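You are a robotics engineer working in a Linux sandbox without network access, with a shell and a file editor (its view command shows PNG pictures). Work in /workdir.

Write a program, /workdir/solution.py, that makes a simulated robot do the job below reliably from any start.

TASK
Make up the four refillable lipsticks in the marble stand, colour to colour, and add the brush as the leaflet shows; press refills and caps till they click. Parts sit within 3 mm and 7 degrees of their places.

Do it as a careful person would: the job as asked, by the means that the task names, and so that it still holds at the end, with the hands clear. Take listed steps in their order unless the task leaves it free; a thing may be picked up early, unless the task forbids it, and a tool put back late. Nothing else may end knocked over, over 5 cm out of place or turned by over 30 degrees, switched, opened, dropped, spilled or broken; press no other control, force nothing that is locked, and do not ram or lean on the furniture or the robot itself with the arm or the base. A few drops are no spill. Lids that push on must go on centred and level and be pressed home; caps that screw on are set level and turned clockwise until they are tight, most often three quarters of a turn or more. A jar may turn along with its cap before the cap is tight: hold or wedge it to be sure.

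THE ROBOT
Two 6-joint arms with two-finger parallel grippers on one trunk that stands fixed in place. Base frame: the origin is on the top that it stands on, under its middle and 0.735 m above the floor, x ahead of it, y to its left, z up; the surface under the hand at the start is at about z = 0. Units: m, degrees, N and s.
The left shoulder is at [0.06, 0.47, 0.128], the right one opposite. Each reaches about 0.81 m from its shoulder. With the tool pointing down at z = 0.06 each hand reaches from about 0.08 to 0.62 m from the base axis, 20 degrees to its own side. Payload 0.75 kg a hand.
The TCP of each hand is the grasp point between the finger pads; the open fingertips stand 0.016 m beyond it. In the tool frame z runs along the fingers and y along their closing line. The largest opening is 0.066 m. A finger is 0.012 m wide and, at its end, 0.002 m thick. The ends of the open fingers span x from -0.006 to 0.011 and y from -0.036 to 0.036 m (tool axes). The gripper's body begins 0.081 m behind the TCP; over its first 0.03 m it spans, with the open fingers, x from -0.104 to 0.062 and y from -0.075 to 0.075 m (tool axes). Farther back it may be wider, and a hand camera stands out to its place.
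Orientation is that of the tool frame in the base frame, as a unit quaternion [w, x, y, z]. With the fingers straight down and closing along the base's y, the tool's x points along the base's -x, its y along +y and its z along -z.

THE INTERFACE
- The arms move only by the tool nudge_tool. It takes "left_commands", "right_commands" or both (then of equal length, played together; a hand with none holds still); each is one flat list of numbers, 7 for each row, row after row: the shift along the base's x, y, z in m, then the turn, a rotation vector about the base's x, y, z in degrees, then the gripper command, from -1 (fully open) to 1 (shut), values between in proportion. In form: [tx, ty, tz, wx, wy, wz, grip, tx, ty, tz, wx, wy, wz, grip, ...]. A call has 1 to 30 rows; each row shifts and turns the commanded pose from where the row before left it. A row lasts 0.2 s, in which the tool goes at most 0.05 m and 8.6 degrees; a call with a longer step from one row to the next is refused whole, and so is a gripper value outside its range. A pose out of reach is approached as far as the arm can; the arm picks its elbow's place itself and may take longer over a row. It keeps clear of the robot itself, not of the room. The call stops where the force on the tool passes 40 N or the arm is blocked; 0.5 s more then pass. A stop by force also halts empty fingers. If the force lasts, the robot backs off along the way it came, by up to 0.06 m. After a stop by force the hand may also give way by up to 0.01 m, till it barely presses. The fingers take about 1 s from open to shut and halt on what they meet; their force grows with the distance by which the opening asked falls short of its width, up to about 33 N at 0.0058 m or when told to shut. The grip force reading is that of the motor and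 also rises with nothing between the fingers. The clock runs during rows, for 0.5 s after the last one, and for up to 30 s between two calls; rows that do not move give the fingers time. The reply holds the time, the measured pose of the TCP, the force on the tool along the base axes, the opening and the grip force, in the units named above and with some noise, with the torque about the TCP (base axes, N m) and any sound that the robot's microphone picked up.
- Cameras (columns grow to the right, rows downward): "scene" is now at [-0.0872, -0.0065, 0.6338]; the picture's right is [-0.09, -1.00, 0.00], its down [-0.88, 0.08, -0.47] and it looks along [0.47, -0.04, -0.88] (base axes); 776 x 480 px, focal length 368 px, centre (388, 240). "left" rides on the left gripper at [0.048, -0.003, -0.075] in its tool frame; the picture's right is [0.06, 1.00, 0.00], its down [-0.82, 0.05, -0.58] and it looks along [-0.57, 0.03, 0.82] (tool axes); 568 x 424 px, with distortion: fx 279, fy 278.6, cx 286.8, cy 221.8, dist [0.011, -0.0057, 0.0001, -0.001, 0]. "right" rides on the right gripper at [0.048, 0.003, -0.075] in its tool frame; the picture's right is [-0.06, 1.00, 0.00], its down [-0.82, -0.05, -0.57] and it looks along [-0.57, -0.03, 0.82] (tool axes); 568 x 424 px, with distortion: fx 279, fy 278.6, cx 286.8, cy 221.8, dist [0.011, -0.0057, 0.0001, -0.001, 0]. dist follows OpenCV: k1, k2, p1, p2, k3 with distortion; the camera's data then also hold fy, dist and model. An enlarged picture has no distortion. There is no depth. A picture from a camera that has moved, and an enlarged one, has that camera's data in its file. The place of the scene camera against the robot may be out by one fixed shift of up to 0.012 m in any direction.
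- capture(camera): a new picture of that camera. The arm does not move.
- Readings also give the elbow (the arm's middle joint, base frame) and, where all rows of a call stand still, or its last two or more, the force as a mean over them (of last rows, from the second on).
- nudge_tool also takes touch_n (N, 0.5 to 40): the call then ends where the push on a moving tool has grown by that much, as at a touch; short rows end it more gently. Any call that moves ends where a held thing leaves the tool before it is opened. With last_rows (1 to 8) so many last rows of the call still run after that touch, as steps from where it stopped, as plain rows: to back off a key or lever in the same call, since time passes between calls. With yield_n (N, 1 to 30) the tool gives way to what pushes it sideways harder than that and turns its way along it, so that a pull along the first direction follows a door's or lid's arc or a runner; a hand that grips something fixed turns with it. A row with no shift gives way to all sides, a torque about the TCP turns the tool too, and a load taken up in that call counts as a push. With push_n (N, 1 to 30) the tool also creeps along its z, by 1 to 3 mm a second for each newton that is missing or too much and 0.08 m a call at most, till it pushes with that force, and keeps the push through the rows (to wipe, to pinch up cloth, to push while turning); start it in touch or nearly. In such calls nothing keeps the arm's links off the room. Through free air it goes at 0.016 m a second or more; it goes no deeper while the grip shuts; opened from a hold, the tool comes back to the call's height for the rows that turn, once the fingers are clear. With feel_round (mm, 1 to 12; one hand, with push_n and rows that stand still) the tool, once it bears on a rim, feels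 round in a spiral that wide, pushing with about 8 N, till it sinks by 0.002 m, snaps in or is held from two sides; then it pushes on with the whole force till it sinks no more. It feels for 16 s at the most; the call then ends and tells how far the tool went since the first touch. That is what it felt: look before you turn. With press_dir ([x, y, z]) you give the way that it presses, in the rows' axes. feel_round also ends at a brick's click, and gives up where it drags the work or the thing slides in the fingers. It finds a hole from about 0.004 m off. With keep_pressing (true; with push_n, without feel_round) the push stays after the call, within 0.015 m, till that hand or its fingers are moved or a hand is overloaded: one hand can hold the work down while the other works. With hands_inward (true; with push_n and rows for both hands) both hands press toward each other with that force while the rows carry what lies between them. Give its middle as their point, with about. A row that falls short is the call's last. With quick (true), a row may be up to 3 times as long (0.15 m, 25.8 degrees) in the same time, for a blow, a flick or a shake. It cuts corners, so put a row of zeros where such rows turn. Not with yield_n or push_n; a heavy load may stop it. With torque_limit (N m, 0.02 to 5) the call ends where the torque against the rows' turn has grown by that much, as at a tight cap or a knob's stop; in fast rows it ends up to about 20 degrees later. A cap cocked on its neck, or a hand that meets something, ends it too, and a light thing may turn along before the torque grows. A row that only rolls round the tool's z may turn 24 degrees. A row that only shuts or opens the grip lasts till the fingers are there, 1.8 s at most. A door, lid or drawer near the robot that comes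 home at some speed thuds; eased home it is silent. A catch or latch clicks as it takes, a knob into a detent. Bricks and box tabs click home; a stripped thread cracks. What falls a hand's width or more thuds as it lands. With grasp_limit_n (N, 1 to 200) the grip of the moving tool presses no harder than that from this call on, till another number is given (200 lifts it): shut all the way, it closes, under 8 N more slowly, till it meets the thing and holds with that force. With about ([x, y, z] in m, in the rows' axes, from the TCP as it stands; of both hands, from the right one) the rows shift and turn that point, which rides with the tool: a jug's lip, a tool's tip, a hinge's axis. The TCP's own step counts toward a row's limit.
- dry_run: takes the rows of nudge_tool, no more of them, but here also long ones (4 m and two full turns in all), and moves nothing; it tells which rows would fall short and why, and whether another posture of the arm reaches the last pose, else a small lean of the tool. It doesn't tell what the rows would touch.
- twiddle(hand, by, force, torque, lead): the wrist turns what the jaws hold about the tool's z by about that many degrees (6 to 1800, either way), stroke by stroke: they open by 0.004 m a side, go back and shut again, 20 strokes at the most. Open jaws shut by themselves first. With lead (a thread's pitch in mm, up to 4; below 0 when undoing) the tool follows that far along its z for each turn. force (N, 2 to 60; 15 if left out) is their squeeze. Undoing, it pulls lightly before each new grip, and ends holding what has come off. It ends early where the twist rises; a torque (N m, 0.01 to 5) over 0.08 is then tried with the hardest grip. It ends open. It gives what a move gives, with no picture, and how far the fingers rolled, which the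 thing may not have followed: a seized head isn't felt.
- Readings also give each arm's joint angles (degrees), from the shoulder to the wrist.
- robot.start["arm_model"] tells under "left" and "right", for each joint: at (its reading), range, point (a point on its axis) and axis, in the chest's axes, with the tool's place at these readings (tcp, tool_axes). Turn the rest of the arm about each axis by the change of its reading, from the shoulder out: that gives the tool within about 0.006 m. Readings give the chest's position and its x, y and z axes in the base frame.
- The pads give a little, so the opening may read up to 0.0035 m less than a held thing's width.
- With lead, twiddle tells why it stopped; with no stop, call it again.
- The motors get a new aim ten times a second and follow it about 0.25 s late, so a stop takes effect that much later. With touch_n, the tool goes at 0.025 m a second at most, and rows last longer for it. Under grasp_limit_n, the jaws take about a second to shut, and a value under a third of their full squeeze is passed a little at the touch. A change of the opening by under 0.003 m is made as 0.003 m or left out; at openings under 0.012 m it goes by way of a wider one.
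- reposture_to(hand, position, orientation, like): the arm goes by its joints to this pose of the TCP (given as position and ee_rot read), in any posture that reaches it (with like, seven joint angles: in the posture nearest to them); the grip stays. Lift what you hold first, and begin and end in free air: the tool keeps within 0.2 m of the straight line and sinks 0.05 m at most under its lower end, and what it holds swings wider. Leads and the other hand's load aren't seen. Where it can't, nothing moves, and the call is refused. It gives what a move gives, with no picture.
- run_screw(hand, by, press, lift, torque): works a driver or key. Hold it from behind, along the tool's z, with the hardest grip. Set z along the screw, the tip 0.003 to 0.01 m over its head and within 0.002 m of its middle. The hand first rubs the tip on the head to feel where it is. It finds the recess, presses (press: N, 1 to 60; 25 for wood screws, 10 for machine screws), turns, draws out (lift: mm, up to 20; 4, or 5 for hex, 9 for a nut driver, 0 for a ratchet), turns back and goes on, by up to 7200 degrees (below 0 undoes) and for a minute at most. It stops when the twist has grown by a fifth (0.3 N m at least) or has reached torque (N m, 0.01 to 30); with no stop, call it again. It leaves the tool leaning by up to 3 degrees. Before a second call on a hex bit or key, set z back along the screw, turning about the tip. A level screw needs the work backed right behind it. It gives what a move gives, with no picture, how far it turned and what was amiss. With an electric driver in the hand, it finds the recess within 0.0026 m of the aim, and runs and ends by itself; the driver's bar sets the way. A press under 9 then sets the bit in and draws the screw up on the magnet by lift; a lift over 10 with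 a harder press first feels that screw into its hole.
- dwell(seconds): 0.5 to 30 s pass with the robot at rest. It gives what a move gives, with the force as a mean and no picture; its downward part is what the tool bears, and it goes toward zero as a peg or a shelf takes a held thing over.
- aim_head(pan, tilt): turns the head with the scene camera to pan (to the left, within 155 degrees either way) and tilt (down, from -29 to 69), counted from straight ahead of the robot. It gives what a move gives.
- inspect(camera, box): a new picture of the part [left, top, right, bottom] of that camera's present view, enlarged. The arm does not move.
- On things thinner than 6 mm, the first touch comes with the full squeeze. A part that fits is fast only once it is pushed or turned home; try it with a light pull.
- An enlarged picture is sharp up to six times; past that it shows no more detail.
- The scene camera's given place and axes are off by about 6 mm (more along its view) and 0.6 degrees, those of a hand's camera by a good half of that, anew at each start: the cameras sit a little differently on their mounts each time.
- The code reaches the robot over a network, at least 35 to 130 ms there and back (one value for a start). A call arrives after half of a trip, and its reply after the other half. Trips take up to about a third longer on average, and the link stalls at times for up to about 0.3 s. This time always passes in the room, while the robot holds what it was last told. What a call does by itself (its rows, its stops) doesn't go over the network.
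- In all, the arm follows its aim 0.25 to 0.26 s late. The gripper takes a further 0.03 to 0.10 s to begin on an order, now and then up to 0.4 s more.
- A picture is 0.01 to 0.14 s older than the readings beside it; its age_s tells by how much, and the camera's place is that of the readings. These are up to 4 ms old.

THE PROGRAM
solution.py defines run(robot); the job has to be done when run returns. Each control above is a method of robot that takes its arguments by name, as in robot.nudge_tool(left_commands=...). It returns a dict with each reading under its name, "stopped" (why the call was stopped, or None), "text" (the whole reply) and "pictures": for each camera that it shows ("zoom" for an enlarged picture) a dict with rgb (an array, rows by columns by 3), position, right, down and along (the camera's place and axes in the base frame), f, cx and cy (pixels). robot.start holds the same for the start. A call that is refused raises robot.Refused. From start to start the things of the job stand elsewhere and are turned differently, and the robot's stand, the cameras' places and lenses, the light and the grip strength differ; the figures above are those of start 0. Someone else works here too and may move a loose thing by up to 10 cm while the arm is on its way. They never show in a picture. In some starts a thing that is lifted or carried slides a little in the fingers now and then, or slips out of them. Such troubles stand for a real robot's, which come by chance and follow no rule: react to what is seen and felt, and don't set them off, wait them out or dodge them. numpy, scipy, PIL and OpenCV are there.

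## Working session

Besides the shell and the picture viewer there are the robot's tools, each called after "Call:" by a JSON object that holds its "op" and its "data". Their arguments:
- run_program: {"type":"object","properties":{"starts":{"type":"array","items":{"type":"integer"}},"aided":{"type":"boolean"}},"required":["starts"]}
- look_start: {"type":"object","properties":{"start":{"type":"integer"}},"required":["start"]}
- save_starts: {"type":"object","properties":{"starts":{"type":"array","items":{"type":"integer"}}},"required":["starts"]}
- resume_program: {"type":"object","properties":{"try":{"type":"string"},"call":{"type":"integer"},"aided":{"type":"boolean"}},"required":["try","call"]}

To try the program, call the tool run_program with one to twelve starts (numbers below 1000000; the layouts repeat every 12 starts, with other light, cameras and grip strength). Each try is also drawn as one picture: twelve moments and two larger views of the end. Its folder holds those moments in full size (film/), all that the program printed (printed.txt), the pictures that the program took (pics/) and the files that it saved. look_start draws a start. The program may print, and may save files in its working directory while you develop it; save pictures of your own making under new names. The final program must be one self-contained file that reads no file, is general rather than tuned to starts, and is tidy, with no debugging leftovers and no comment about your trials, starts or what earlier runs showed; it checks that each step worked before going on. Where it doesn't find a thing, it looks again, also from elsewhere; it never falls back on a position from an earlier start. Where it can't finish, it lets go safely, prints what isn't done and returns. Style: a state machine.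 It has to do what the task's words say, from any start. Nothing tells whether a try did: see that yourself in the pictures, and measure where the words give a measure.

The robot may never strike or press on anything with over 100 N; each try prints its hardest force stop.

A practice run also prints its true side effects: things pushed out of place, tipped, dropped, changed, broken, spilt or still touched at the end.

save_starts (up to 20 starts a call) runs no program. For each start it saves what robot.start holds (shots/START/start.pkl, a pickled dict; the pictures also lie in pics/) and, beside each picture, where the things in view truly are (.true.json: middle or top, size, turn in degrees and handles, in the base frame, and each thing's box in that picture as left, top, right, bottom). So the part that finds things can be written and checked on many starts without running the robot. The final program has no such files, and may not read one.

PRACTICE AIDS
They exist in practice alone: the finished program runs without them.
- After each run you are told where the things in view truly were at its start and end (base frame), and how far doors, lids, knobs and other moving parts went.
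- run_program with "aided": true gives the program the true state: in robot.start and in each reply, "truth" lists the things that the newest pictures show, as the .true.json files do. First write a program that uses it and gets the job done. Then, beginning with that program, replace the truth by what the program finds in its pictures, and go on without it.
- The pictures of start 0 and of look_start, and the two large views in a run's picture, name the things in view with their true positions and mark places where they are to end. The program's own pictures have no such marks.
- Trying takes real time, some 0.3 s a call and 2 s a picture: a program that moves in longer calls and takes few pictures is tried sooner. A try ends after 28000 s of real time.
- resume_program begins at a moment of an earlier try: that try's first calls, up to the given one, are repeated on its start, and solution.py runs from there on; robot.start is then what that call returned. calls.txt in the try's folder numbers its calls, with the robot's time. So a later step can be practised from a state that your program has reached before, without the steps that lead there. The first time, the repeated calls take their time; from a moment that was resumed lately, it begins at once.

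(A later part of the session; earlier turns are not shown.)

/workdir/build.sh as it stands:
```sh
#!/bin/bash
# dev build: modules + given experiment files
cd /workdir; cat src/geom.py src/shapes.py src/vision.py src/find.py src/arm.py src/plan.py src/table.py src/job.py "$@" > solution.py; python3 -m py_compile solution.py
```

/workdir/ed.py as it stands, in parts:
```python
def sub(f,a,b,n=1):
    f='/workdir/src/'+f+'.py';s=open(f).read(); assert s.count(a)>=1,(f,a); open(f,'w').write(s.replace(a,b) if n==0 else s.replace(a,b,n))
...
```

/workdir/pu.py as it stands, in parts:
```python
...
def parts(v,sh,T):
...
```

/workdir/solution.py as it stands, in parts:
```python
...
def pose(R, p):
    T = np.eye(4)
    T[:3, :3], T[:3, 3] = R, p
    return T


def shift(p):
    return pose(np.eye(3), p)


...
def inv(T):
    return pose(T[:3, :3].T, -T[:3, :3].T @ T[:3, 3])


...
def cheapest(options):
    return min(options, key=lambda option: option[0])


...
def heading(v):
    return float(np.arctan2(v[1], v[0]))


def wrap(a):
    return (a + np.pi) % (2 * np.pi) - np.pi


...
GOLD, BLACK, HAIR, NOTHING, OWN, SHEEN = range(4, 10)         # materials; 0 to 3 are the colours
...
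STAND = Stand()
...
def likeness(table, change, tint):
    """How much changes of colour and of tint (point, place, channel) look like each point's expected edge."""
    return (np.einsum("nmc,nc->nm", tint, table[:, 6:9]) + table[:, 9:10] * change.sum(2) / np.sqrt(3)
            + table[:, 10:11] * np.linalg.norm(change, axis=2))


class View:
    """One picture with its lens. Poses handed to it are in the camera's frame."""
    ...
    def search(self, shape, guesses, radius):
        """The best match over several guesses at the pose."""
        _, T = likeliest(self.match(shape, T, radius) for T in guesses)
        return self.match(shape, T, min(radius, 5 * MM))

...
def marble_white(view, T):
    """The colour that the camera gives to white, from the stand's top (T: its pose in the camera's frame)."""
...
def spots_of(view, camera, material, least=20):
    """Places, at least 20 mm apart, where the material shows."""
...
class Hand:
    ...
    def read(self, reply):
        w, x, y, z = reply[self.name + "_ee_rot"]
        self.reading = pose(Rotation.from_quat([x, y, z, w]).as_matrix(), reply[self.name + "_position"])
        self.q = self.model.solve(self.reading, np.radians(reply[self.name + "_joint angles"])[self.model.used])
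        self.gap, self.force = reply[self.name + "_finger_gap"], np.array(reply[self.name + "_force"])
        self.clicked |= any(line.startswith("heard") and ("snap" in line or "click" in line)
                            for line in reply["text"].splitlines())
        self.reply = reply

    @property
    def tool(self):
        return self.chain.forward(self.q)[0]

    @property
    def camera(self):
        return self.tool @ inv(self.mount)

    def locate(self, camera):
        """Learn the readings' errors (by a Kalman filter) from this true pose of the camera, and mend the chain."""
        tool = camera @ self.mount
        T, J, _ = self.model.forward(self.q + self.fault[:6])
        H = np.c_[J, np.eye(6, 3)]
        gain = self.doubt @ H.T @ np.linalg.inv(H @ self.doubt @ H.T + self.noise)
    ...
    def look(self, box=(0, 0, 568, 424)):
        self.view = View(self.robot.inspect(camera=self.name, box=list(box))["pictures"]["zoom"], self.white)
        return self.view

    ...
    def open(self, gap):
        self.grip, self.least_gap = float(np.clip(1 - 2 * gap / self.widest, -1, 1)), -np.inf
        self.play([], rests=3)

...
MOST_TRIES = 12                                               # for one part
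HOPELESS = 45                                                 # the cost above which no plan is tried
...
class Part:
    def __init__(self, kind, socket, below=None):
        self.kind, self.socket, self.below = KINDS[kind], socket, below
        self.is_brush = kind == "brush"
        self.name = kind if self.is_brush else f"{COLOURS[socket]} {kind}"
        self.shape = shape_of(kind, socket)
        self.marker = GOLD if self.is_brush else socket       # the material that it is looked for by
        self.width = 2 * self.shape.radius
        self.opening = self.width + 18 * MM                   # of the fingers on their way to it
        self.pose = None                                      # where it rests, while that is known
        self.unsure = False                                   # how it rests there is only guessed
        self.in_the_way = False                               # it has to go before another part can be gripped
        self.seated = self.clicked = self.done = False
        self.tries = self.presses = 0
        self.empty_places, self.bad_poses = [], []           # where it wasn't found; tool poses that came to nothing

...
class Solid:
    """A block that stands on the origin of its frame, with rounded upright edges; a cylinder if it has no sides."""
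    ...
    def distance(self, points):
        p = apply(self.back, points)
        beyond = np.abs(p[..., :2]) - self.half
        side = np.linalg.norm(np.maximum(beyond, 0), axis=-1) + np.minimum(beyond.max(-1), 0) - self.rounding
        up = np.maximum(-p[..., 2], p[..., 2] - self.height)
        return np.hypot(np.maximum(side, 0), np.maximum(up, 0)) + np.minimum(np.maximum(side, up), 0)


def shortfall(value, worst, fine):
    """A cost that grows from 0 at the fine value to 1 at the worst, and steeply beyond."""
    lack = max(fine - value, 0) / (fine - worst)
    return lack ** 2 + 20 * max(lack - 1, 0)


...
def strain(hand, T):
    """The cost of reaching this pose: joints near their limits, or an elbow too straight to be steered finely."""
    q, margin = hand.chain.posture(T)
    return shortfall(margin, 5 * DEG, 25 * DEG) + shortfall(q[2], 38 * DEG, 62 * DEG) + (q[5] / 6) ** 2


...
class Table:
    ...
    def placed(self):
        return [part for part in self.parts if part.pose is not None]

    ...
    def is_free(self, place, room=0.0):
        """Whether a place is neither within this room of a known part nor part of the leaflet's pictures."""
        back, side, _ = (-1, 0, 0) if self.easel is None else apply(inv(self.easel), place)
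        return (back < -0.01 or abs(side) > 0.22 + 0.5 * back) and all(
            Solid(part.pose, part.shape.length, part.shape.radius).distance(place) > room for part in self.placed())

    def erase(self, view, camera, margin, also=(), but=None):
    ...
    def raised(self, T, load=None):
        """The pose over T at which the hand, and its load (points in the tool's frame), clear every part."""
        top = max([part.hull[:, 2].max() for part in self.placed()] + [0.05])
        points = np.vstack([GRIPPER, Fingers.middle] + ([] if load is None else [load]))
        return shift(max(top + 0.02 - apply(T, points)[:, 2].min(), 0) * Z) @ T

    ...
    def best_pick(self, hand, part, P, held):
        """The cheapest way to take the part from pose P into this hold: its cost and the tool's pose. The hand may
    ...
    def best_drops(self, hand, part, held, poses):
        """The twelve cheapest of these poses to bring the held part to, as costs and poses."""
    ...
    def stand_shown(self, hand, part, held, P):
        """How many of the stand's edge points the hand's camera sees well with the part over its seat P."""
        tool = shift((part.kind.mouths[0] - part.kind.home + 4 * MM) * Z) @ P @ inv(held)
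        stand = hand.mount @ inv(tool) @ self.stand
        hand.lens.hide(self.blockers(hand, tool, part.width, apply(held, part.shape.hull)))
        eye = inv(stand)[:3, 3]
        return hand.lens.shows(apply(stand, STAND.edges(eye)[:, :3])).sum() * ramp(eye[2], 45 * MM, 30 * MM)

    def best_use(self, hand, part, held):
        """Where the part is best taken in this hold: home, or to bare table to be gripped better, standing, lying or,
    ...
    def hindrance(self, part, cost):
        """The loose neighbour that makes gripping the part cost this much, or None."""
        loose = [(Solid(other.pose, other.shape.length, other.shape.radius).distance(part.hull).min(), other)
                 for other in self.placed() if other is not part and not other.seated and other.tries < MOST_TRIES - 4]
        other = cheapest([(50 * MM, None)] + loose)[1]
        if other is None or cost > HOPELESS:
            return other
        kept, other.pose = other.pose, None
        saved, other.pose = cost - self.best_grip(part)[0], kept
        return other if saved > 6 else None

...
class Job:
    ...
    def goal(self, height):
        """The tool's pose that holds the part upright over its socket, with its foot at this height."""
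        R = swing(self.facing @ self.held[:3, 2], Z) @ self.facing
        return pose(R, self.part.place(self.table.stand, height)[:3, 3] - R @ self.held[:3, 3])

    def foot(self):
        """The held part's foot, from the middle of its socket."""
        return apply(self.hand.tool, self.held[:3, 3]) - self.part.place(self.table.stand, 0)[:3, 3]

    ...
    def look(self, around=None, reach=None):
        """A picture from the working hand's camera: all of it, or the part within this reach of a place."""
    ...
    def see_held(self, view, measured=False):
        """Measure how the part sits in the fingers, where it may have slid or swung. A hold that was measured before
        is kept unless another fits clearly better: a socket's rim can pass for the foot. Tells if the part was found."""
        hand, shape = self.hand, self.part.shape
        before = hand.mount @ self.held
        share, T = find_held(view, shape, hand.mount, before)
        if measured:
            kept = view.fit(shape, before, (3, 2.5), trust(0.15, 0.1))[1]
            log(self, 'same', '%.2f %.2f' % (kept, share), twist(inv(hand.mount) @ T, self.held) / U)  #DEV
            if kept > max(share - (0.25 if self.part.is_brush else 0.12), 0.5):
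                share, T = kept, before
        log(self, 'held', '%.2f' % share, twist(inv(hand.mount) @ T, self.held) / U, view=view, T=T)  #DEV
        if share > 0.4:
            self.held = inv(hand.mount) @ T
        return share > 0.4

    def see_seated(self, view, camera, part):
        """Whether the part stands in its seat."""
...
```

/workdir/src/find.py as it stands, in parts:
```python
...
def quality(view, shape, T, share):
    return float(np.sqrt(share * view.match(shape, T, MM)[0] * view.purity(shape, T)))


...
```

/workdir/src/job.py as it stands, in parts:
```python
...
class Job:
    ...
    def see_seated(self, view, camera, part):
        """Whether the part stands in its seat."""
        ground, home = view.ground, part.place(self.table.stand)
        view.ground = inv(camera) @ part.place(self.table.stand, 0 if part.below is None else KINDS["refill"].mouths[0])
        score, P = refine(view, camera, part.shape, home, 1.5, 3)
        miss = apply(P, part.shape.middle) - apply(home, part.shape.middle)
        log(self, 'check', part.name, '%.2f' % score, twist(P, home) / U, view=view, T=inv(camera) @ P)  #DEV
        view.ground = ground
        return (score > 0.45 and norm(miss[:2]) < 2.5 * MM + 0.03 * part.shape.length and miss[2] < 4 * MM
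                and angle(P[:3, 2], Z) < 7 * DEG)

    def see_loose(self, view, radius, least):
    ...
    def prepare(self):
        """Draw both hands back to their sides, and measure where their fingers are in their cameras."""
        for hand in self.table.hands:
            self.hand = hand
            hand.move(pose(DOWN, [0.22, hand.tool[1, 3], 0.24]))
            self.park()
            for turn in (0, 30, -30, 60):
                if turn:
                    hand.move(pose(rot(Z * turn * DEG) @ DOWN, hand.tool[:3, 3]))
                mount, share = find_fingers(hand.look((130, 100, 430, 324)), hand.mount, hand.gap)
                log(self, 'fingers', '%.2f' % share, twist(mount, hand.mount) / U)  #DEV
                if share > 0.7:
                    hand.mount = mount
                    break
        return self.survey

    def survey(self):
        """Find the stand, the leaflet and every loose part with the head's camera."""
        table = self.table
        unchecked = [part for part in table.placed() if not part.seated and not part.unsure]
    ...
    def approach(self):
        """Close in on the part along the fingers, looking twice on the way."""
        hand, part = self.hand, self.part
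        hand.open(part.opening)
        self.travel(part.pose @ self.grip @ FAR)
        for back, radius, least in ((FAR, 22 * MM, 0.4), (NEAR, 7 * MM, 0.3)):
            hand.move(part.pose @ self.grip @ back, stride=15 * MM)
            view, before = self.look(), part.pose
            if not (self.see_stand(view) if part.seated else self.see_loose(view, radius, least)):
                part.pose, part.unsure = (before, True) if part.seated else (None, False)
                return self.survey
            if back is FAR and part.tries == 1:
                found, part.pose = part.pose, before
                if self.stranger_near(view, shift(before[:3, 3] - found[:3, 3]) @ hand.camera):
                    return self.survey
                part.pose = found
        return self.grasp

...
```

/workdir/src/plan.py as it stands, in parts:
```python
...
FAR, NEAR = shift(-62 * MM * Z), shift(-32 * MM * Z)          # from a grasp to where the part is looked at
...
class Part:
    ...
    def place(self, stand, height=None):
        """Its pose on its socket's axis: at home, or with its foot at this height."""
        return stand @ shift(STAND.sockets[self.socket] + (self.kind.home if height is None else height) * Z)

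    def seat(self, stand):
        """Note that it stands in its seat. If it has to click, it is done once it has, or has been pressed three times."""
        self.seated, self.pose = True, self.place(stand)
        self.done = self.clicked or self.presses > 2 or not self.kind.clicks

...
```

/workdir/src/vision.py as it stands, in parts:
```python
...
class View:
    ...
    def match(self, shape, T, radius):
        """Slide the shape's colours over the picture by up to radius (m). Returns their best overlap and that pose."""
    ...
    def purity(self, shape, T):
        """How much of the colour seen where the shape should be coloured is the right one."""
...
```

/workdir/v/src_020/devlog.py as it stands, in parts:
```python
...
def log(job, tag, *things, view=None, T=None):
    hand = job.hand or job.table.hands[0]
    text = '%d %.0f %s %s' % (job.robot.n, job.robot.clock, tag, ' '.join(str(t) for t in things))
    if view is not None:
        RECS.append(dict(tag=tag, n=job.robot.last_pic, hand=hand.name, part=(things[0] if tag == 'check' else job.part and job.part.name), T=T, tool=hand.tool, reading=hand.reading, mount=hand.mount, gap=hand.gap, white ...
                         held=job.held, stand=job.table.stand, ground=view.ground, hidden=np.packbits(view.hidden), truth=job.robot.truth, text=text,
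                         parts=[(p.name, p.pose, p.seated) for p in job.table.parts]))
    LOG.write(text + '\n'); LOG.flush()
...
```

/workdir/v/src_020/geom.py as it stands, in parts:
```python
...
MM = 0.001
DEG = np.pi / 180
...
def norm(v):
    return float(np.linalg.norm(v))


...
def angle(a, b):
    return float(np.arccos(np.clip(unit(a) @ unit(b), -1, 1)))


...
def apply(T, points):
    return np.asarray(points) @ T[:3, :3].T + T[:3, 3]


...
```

```bash
cd /workdir && cat ed.py && python3 - <<'EOF'
from ed import sub
sub('src/find.py', "    return float(np.sqrt(share * view.match(shape, T, MM)[0] * view.purity(shape, T)))",
    "    return float(np.sqrt(max(share * view.match(shape, T, MM)[0] * view.purity(shape, T), 0)))")
sub('src/plan.py', '''    def seat(self, stand):''', '''    def at_home(self, P, stand):
        miss = apply(P, self.shape.middle) - apply(self.place(stand), self.shape.middle)
        return norm(miss[:2]) < 2.5 * MM + 0.03 * self.shape.length and miss[2] < 4 * MM and angle(P[:3, 2], Z) < 7 * DEG

    def seat(self, stand):''')
sub('src/job.py', '''        miss = apply(P, part.shape.middle) - apply(home, part.shape.middle)
''', '')
sub('src/job.py', '''        return (score > 0.45 and norm(miss[:2]) < 2.5 * MM + 0.03 * part.shape.length and miss[2] < 4 * MM
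                and angle(P[:3, 2], Z) < 7 * DEG)
''', '''        return score > 0.45 and part.at_home(P, self.table.stand)
''')
sub('src/job.py', '''            return self.survey
        sunk = min(''', '''            return self.survey
        if part.at_home(P, table.stand):
            part.seat(table.stand)
            return self.choose
        sunk = min(''')
sub('src/job.py', '''        for back, radius, least in ((FAR, 22 * MM, 0.4), (NEAR, 7 * MM, 0.3)):''',
 '''        for back, radius, least in ((FAR, 22 * MM, 0.4 if part.tries == 1 else 0.3), (NEAR, 7 * MM, 0.28)):''')
sub('src/job.py', '''                part.pose, part.unsure = (before, True) if part.seated else (None, False)
''', '''                part.bad_poses.append(before @ self.grip)
                part.pose, part.unsure = (before, True) if part.seated else (None, False)
''')
EOF
cat > final.sh <<'EOF'
#!/bin/bash
# final build: modules without the development lines
cd /workdir; cat src/head.py src/geom.py src/shapes.py src/vision.py src/find.py src/arm.py src/plan.py src/table.py src/job.py | grep -v '#DEV$' > solution.py; python3 -m py_compile solution.py
EOF
chmod +x final.sh
cat > src/head.py <<'EOF'
"""Makes up four refillable lipsticks in the marble stand and adds the brush.

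The leaflet's order is kept: cases, refills, caps, brush. The head's camera finds the stand and the parts. A hand's
camera then leads the fingers to each part, measures how it is held and brings it over its socket; the stand, seen in
the same picture, corrects the arm's readings. Refills and caps are pressed till they click. The state machine is the
class Job at the end of the file.
"""
EOF
./final.sh; grep -n "log(\|DEV\|\bU\b" solution.py; wc solution.py; python3 -m pyflakes solution.py 2>&1 | head; awk 'length > 125' solution.py | wc -l; awk 'length > 120' solution.py | wc -l
```

```text
def sub(f,a,b,n=1):
    f='/workdir/src/'+f+'.py';s=open(f).read(); assert s.count(a)>=1,(f,a); open(f,'w').write(s.replace(a,b) if n==0 else s.replace(a,b,n))
def between(f,a,b,new):
    f='/workdir/src/'+f+'.py';s=open(f).read();i=s.index(a);j=s.index(b,i);open(f,'w').write(s[:i]+new+s[j:])
512:    bright = cv2.GaussianBlur(np.log(view.image.mean(2) + 15), (0, 0), 2)
 1730 11759 90525 solution.py
python3.13: No module named pyflakes
7
20Traceback (most recent call last):
  File "<stdin>", line 2, in <module>
  File "/workdir/ed.py", line 2, in sub
    f='/workdir/src/'+f+'.py';s=open(f).read(); assert s.count(a)>=1,(f,a); open(f,'w').write(s.replace(a,b) if n==0 else s.replace(a,b,n))
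                                ~~~~^^^
FileNotFoundError: [Errno 2] No such file or directory: '/workdir/src/src/find.py.py'
```

```bash
cd /workdir && python3 - <<'EOF'
from ed import sub
sub('find', "    return float(np.sqrt(share * view.match(shape, T, MM)[0] * view.purity(shape, T)))",
    "    return float(np.sqrt(max(share * view.match(shape, T, MM)[0] * view.purity(shape, T), 0)))")
sub('plan', '''    def seat(self, stand):''', '''    def at_home(self, P, stand):
        miss = apply(P, self.shape.middle) - apply(self.place(stand), self.shape.middle)
        return (norm(miss[:2]) < 2.5 * MM + 0.03 * self.shape.length and miss[2] < 4 * MM
                and angle(P[:3, 2], Z) < 7 * DEG)

    def seat(self, stand):''')
sub('job', '''        miss = apply(P, part.shape.middle) - apply(home, part.shape.middle)
''', '')
sub('job', '''        return (score > 0.45 and norm(miss[:2]) < 2.5 * MM + 0.03 * part.shape.length and miss[2] < 4 * MM
                and angle(P[:3, 2], Z) < 7 * DEG)
''', '''        return score > 0.45 and part.at_home(P, self.table.stand)
''')
sub('job', '''            return self.survey
        sunk = min(''', '''            return self.survey
        if part.at_home(P, table.stand):
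            part.seat(table.stand)
            return self.choose
        sunk = min(''')
sub('job', '''        for back, radius, least in ((FAR, 22 * MM, 0.4), (NEAR, 7 * MM, 0.3)):''',
 '''        for back, radius, least in ((FAR, 22 * MM, 0.4 if part.tries == 1 else 0.3), (NEAR, 7 * MM, 0.28)):''')
sub('job', '''                part.pose, part.unsure = (before, True) if part.seated else (None, False)
''', '''                part.bad_poses.append(before @ self.grip)
                part.pose, part.unsure = (before, True) if part.seated else (None, False)
''')
EOF
./final.sh; awk 'length > 120 {print NR": "length}' solution.py; ./build.sh src/devlog.py; cat st.py | head -40
```

```text
362: 126
409: 132
441: 121
705: 125
769: 122
906: 122
944: 121
997: 123
1120: 125
1142: 121
1170: 126
1179: 122
1208: 121
1228: 127
1229: 121
1339: 121
1373: 124
1389: 127
1403: 128
1725: 126
import sys,re,glob
# per-part summary of runs
for d in sorted(sum((glob.glob(f'/workdir/runs/{a}*') for a in sys.argv[1:]),[])):
    try: L=[l.rstrip('\n') for l in open(d+'/log.txt')]
    except OSError: continue
    out=[];cur=None
    for l in L:
        w=l.split()
        if len(w)<3: continue
        if w[2]=='plan':
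            name=' '.join(w[3:w.index('cost')])
            cur=dict(name=name,t=float(w[1]),n=w[0],ev=[],c=0,f=0,pressed='');out.append(cur)
        if cur is None: continue
        if w[2]=='corrected': cur['c']+=1
        if w[2]=='foot': cur['f']+=1
        if w[2] in('BLOCKED','UPSET','back_out','withdraw','reconsider','lay_aside','set_down','survey','examine','STAND','gone'): cur['ev'].append(w[2]+'@'+w[0])
        if w[2]=='pressed': cur['pressed']+=' %s%s'%(w[-2],'c' if w[-1]=='True' else '')
    print(d.split('/')[-1], 'end', L[-1].split()[:2])
    print('   '+' | '.join('%s f%d c%d%s'%(''.join(x[:3] for x in p['name'].split()),p['f'],p['c'],p['pressed']) for p in out))
    for p in out:
        if p['ev']: print('      ',p['name'],p['n'],' '.join(p['ev'][:14]))
```

```bash
cd /workdir && ./final.sh; awk 'length > 120 {print NR": "$0}' solution.py
```

```text
362:         strength, slope = gaussian_filter1d(likeness(table, change, tint), 1, axis=1)[:, 1:-1], np.linalg.norm(change, axis=2)
409:         seen = np.array([layer[rows, columns] for layer in self.maps[:GOLD]]) * (painted < GOLD) * (self.hidden[rows, columns] == 0)
441:         """Try all shifts up to these distances across and along the line of sight; the three that fit the edges best."""
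705:         _, T = view.search(shape, [back @ shift(depth * MM * outward) @ camera @ T for depth in (-14, -7, 0, 7, 14)], 5 * MM)
769:         q[0] += self.axes[0, 2] * wrap(heading(goal[:3, 3] - self.points[0]) - heading(self.tool[:3, 3] - self.points[0]))
906:         """Ask the tool straight down. The wrist goes on only as the arm follows, so that a blocked tool doesn't stray."""
944: KINDS = {                                                     # grips from the foot; mouths and home over the stand's top
997:         """Note that it stands in its seat. If it has to click, it is done once it has, or has been pressed three times."""
1120:         return solids + [Solid(part.pose, part.shape.length, part.shape.radius) for part in self.placed() if part is not but]
1142:             options.append((cost if cost > HOPELESS else cost + strain(hand, T) + strain(hand, self.raised(T @ FAR)), T))
1170:         best = cheapest([(np.inf, None, False)] + [(cost + shortfall(self.stand_shown(hand, part, held, P), 40, 200), P, True)
1179:             best = cheapest([best] + [(cost + 9 + (0 if inverted else self.best_pick(hand, part, P, regrip)[0]), P, False)
1208:         """The hand that looks down on a part most easily, a long one lying across its picture, and its pose for that."""
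1228:         self.grip = self.held = None                          # the tool in the part's frame as planned; the part in the tool's
1229:         self.target = self.facing = None                      # the part's next pose, and the tool's orientation for that
1339:         is kept unless another fits clearly better: a socket's rim can pass for the foot. Tells if the part was found."""
1373:         near = [norm((place - self.part.middle)[:2]) for colour in range(4) for place in spots_of(view, camera, colour, 90)]
1389:         return View(picture, marble_white(view, inv(view.given) @ stand)), shift((STAND.height - stand[2, 3]) * Z) @ view.given
1403:                     found.append((score * 0.6 ** sum(norm((place - empty)[:2]) < 0.03 for empty in part.empty_places), P, part))
1725:         doubtful = [part for part in self.table.parts[8:] if part.done and not (view and self.see_seated(view, camera, part))]
```

```bash
cd /workdir && python3 - <<'EOF'
from ed import sub
sub('vision', '''        strength, slope = gaussian_filter1d(likeness(table, change, tint), 1, axis=1)[:, 1:-1], np.linalg.norm(change, axis=2)
''', '''        strength = gaussian_filter1d(likeness(table, change, tint), 1, axis=1)[:, 1:-1]
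        slope = np.linalg.norm(change, axis=2)
''')
sub('vision', '''        seen = np.array([layer[rows, columns] for layer in self.maps[:GOLD]]) * (painted < GOLD) * (self.hidden[rows, columns] == 0)
''', '''        counted = (painted < GOLD) & (self.hidden[rows, columns] == 0)
        seen = np.array([layer[rows, columns] for layer in self.maps[:GOLD]]) * counted
''')
sub('vision', '''"""Try all shifts up to these distances across and along the line of sight; the three that fit the edges best."""''',
 '''"""Of all shifts up to these distances across and along the line of sight, the three that fit best."""''')
sub('find', '''        _, T = view.search(shape, [back @ shift(depth * MM * outward) @ camera @ T for depth in (-14, -7, 0, 7, 14)], 5 * MM)
''', '''        depths = [back @ shift(depth * MM * outward) @ camera @ T for depth in (-14, -7, 0, 7, 14)]
        _, T = view.search(shape, depths, 5 * MM)
''')
sub('arm', '''        q[0] += self.axes[0, 2] * wrap(heading(goal[:3, 3] - self.points[0]) - heading(self.tool[:3, 3] - self.points[0]))
''', '''        base = self.points[0]
        q[0] += self.axes[0, 2] * wrap(heading(goal[:3, 3] - base) - heading(self.tool[:3, 3] - base))
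''')
sub('arm', '''"""Ask the tool straight down. The wrist goes on only as the arm follows, so that a blocked tool doesn't stray."""''',
 '''"""Ask the tool straight down. The wrist goes on only as the arm follows, so a blocked tool doesn't stray."""''')
sub('plan', '''# grips from the foot; mouths and home over the stand's top''', '''# grips from the foot; the rest from the stand's top''')
sub('plan', '''"""Note that it stands in its seat. If it has to click, it is done once it has, or has been pressed three times."""''',
 '''"""Note that it stands in its seat. One that has to click is pressed till it does, three times at most."""''')
sub('plan', '''        self.empty_places, self.bad_poses = [], []           #''', '''        self.empty_places, self.bad_poses = [], []            #''')
sub('table', '''        return solids + [Solid(part.pose, part.shape.length, part.shape.radius) for part in self.placed() if part is not but]
''', '''        return solids + [part.solid for part in self.placed() if part is not but]
''')
sub('table', '''        return (back < -0.01 or abs(side) > 0.22 + 0.5 * back) and all(
            Solid(part.pose, part.shape.length, part.shape.radius).distance(place) > room for part in self.placed())
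''', '''        return ((back < -0.01 or abs(side) > 0.22 + 0.5 * back)
                and all(part.solid.distance(place) > room for part in self.placed()))
''')
sub('table', '''        loose = [(Solid(other.pose, other.shape.length, other.shape.radius).distance(part.hull).min(), other)
                 for other in self.placed() if other is not part and not other.seated and other.tries < MOST_TRIES - 4]
''', '''        loose = [(other.solid.distance(part.hull).min(), other) for other in self.placed()
                 if other is not part and not other.seated and other.tries < MOST_TRIES - 4]
''')
sub('plan', '''    @property
    def tilt(self):''', '''    @property
    def solid(self):
        return Solid(self.pose, self.shape.length, self.shape.radius)

    @property
    def tilt(self):''')
sub('table', '''            options.append((cost if cost > HOPELESS else cost + strain(hand, T) + strain(hand, self.raised(T @ FAR)), T))
''', '''            if cost <= HOPELESS:
                cost += strain(hand, T) + strain(hand, self.raised(T @ FAR))
            options.append((cost, T))
''')
sub('table', '''        best = cheapest([(np.inf, None, False)] + [(cost + shortfall(self.stand_shown(hand, part, held, P), 40, 200), P, True)
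                                                   for cost, P in self.best_drops(hand, part, held, seats)])
''', '''        best = (np.inf, None, False)
        for cost, P in self.best_drops(hand, part, held, seats):
            best = cheapest([best, (cost + shortfall(self.stand_shown(hand, part, held, P), 40, 200), P, True)])
''')
sub('table', '''            best = cheapest([best] + [(cost + 9 + (0 if inverted else self.best_pick(hand, part, P, regrip)[0]), P, False)
                                      for cost, P in self.best_drops(hand, part, held, lying)])
''', '''            for cost, P in self.best_drops(hand, part, held, lying):
                pick = 0 if inverted else self.best_pick(hand, part, P, regrip)[0]
                best = cheapest([best, (cost + 9 + pick, P, False)])
''')
sub('table', '''"""The hand that looks down on a part most easily, a long one lying across its picture, and its pose for that."""''',
 '''"""The hand that looks down on a part most easily (with the brush across its picture), and its pose."""''')
sub('job', '''        self.grip = self.held = None                          # the tool in the part's frame as planned; the part in the tool's
        self.target = self.facing = None                      # the part's next pose, and the tool's orientation for that
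''', '''        self.grip = None                                      # the tool's planned pose in the part's frame
        self.held = None                                      # the part's pose in the tool's frame, while it is held
        self.target = self.facing = None                      # the part's next pose, and the tool's orientation for it
''')
sub('job', '''        """Measure how the part sits in the fingers, where it may have slid or swung. A hold that was measured before
        is kept unless another fits clearly better: a socket's rim can pass for the foot. Tells if the part was found."""''',
 '''        """Measure how the part sits in the fingers, where it may have slid or swung, and tell if it was found. A hold
        that was measured before is kept unless another fits clearly better: a socket's rim can pass for the foot."""''')
sub('job', '''        near = [norm((place - self.part.middle)[:2]) for colour in range(4) for place in spots_of(view, camera, colour, 90)]
''', '''        near = [norm((place - self.part.middle)[:2])
                for colour in range(4) for place in spots_of(view, camera, colour, 90)]
''')
sub('job', '''        return View(picture, marble_white(view, inv(view.given) @ stand)), shift((STAND.height - stand[2, 3]) * Z) @ view.given
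''', '''        white = marble_white(view, inv(view.given) @ stand)
        return View(picture, white), shift((STAND.height - stand[2, 3]) * Z) @ view.given
''')
sub('job', '''                    found.append((score * 0.6 ** sum(norm((place - empty)[:2]) < 0.03 for empty in part.empty_places), P, part))
''', '''                    misses = sum(norm((place - empty)[:2]) < 0.03 for empty in part.empty_places)
                    found.append((score * 0.6 ** misses, P, part))
''')
sub('job', '''        doubtful = [part for part in self.table.parts[8:] if part.done and not (view and self.see_seated(view, camera, part))]
''', '''        doubtful = [part for part in self.table.parts[8:]
                    if part.done and not (view and self.see_seated(view, camera, part))]
''')
EOF
./final.sh; awk 'length > 120 {print NR": "$0}' solution.py
python3 - <<'EOF'
import ast,re,collections
src=open('/workdir/solution.py').read()
t=ast.parse(src)
names=collections.Counter(re.findall(r'[A-Za-z_]\w*',src))
defs=[n.name for n in ast.walk(t) if isinstance(n,(ast.FunctionDef,ast.ClassDef))]
print('defs used once:',[d for d in defs if names[d]<2])
# unused locals
for f in ast.walk(t):
    if isinstance(f,ast.FunctionDef):
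        st={n.id for n in ast.walk(f) if isinstance(n,ast.Name) and isinstance(n.ctx,ast.Store)}|{a.arg for a in f.args.args}
        ld={n.id for n in ast.walk(f) if isinstance(n,ast.Name) and isinstance(n.ctx,ast.Load)}
        u=st-ld-{'_','self'}
        if u: print(f.name,u)
at_s={n.attr for n in ast.walk(t) if isinstance(n,ast.Attribute) and isinstance(n.ctx,ast.Store)}
at_l={n.attr for n in ast.walk(t) if isinstance(n,ast.Attribute) and isinstance(n.ctx,ast.Load)}
print('attrs',at_s-at_l)
top={n.id for s in t.body if isinstance(s,ast.Assign) for n in ast.walk(s) if isinstance(n,ast.Name) and isinstance(n.ctx,ast.Store)}
print('top',[d for d in top if names[d]<2])
EOF
```

```text
defs used once: []
edges {'eye'}
carry {'cost'}
align {'before'}
attrs set()
top []
```

```bash
cd /workdir && python3 - <<'EOF'
from ed import sub
sub('job', '''        cost, self.target, home = self.table.best_use(hand, part, self.held)
''', '''        _, self.target, home = self.table.best_use(hand, part, self.held)
''')
sub('job', '''log(self, 'use', 'cost %.2f' % cost, home)''', '''log(self, 'use', 'cost %.2f' % _, home)''')
sub('job', '''            view, before = self.look(), self.foot()
''', '''            view = self.look()
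            before = self.foot()  #DEV
''')
EOF
./final.sh && cp solution.py v/final_a.py; ./build.sh src/devlog.py; cp -r src v/src_a
```

```text
(no output)
```

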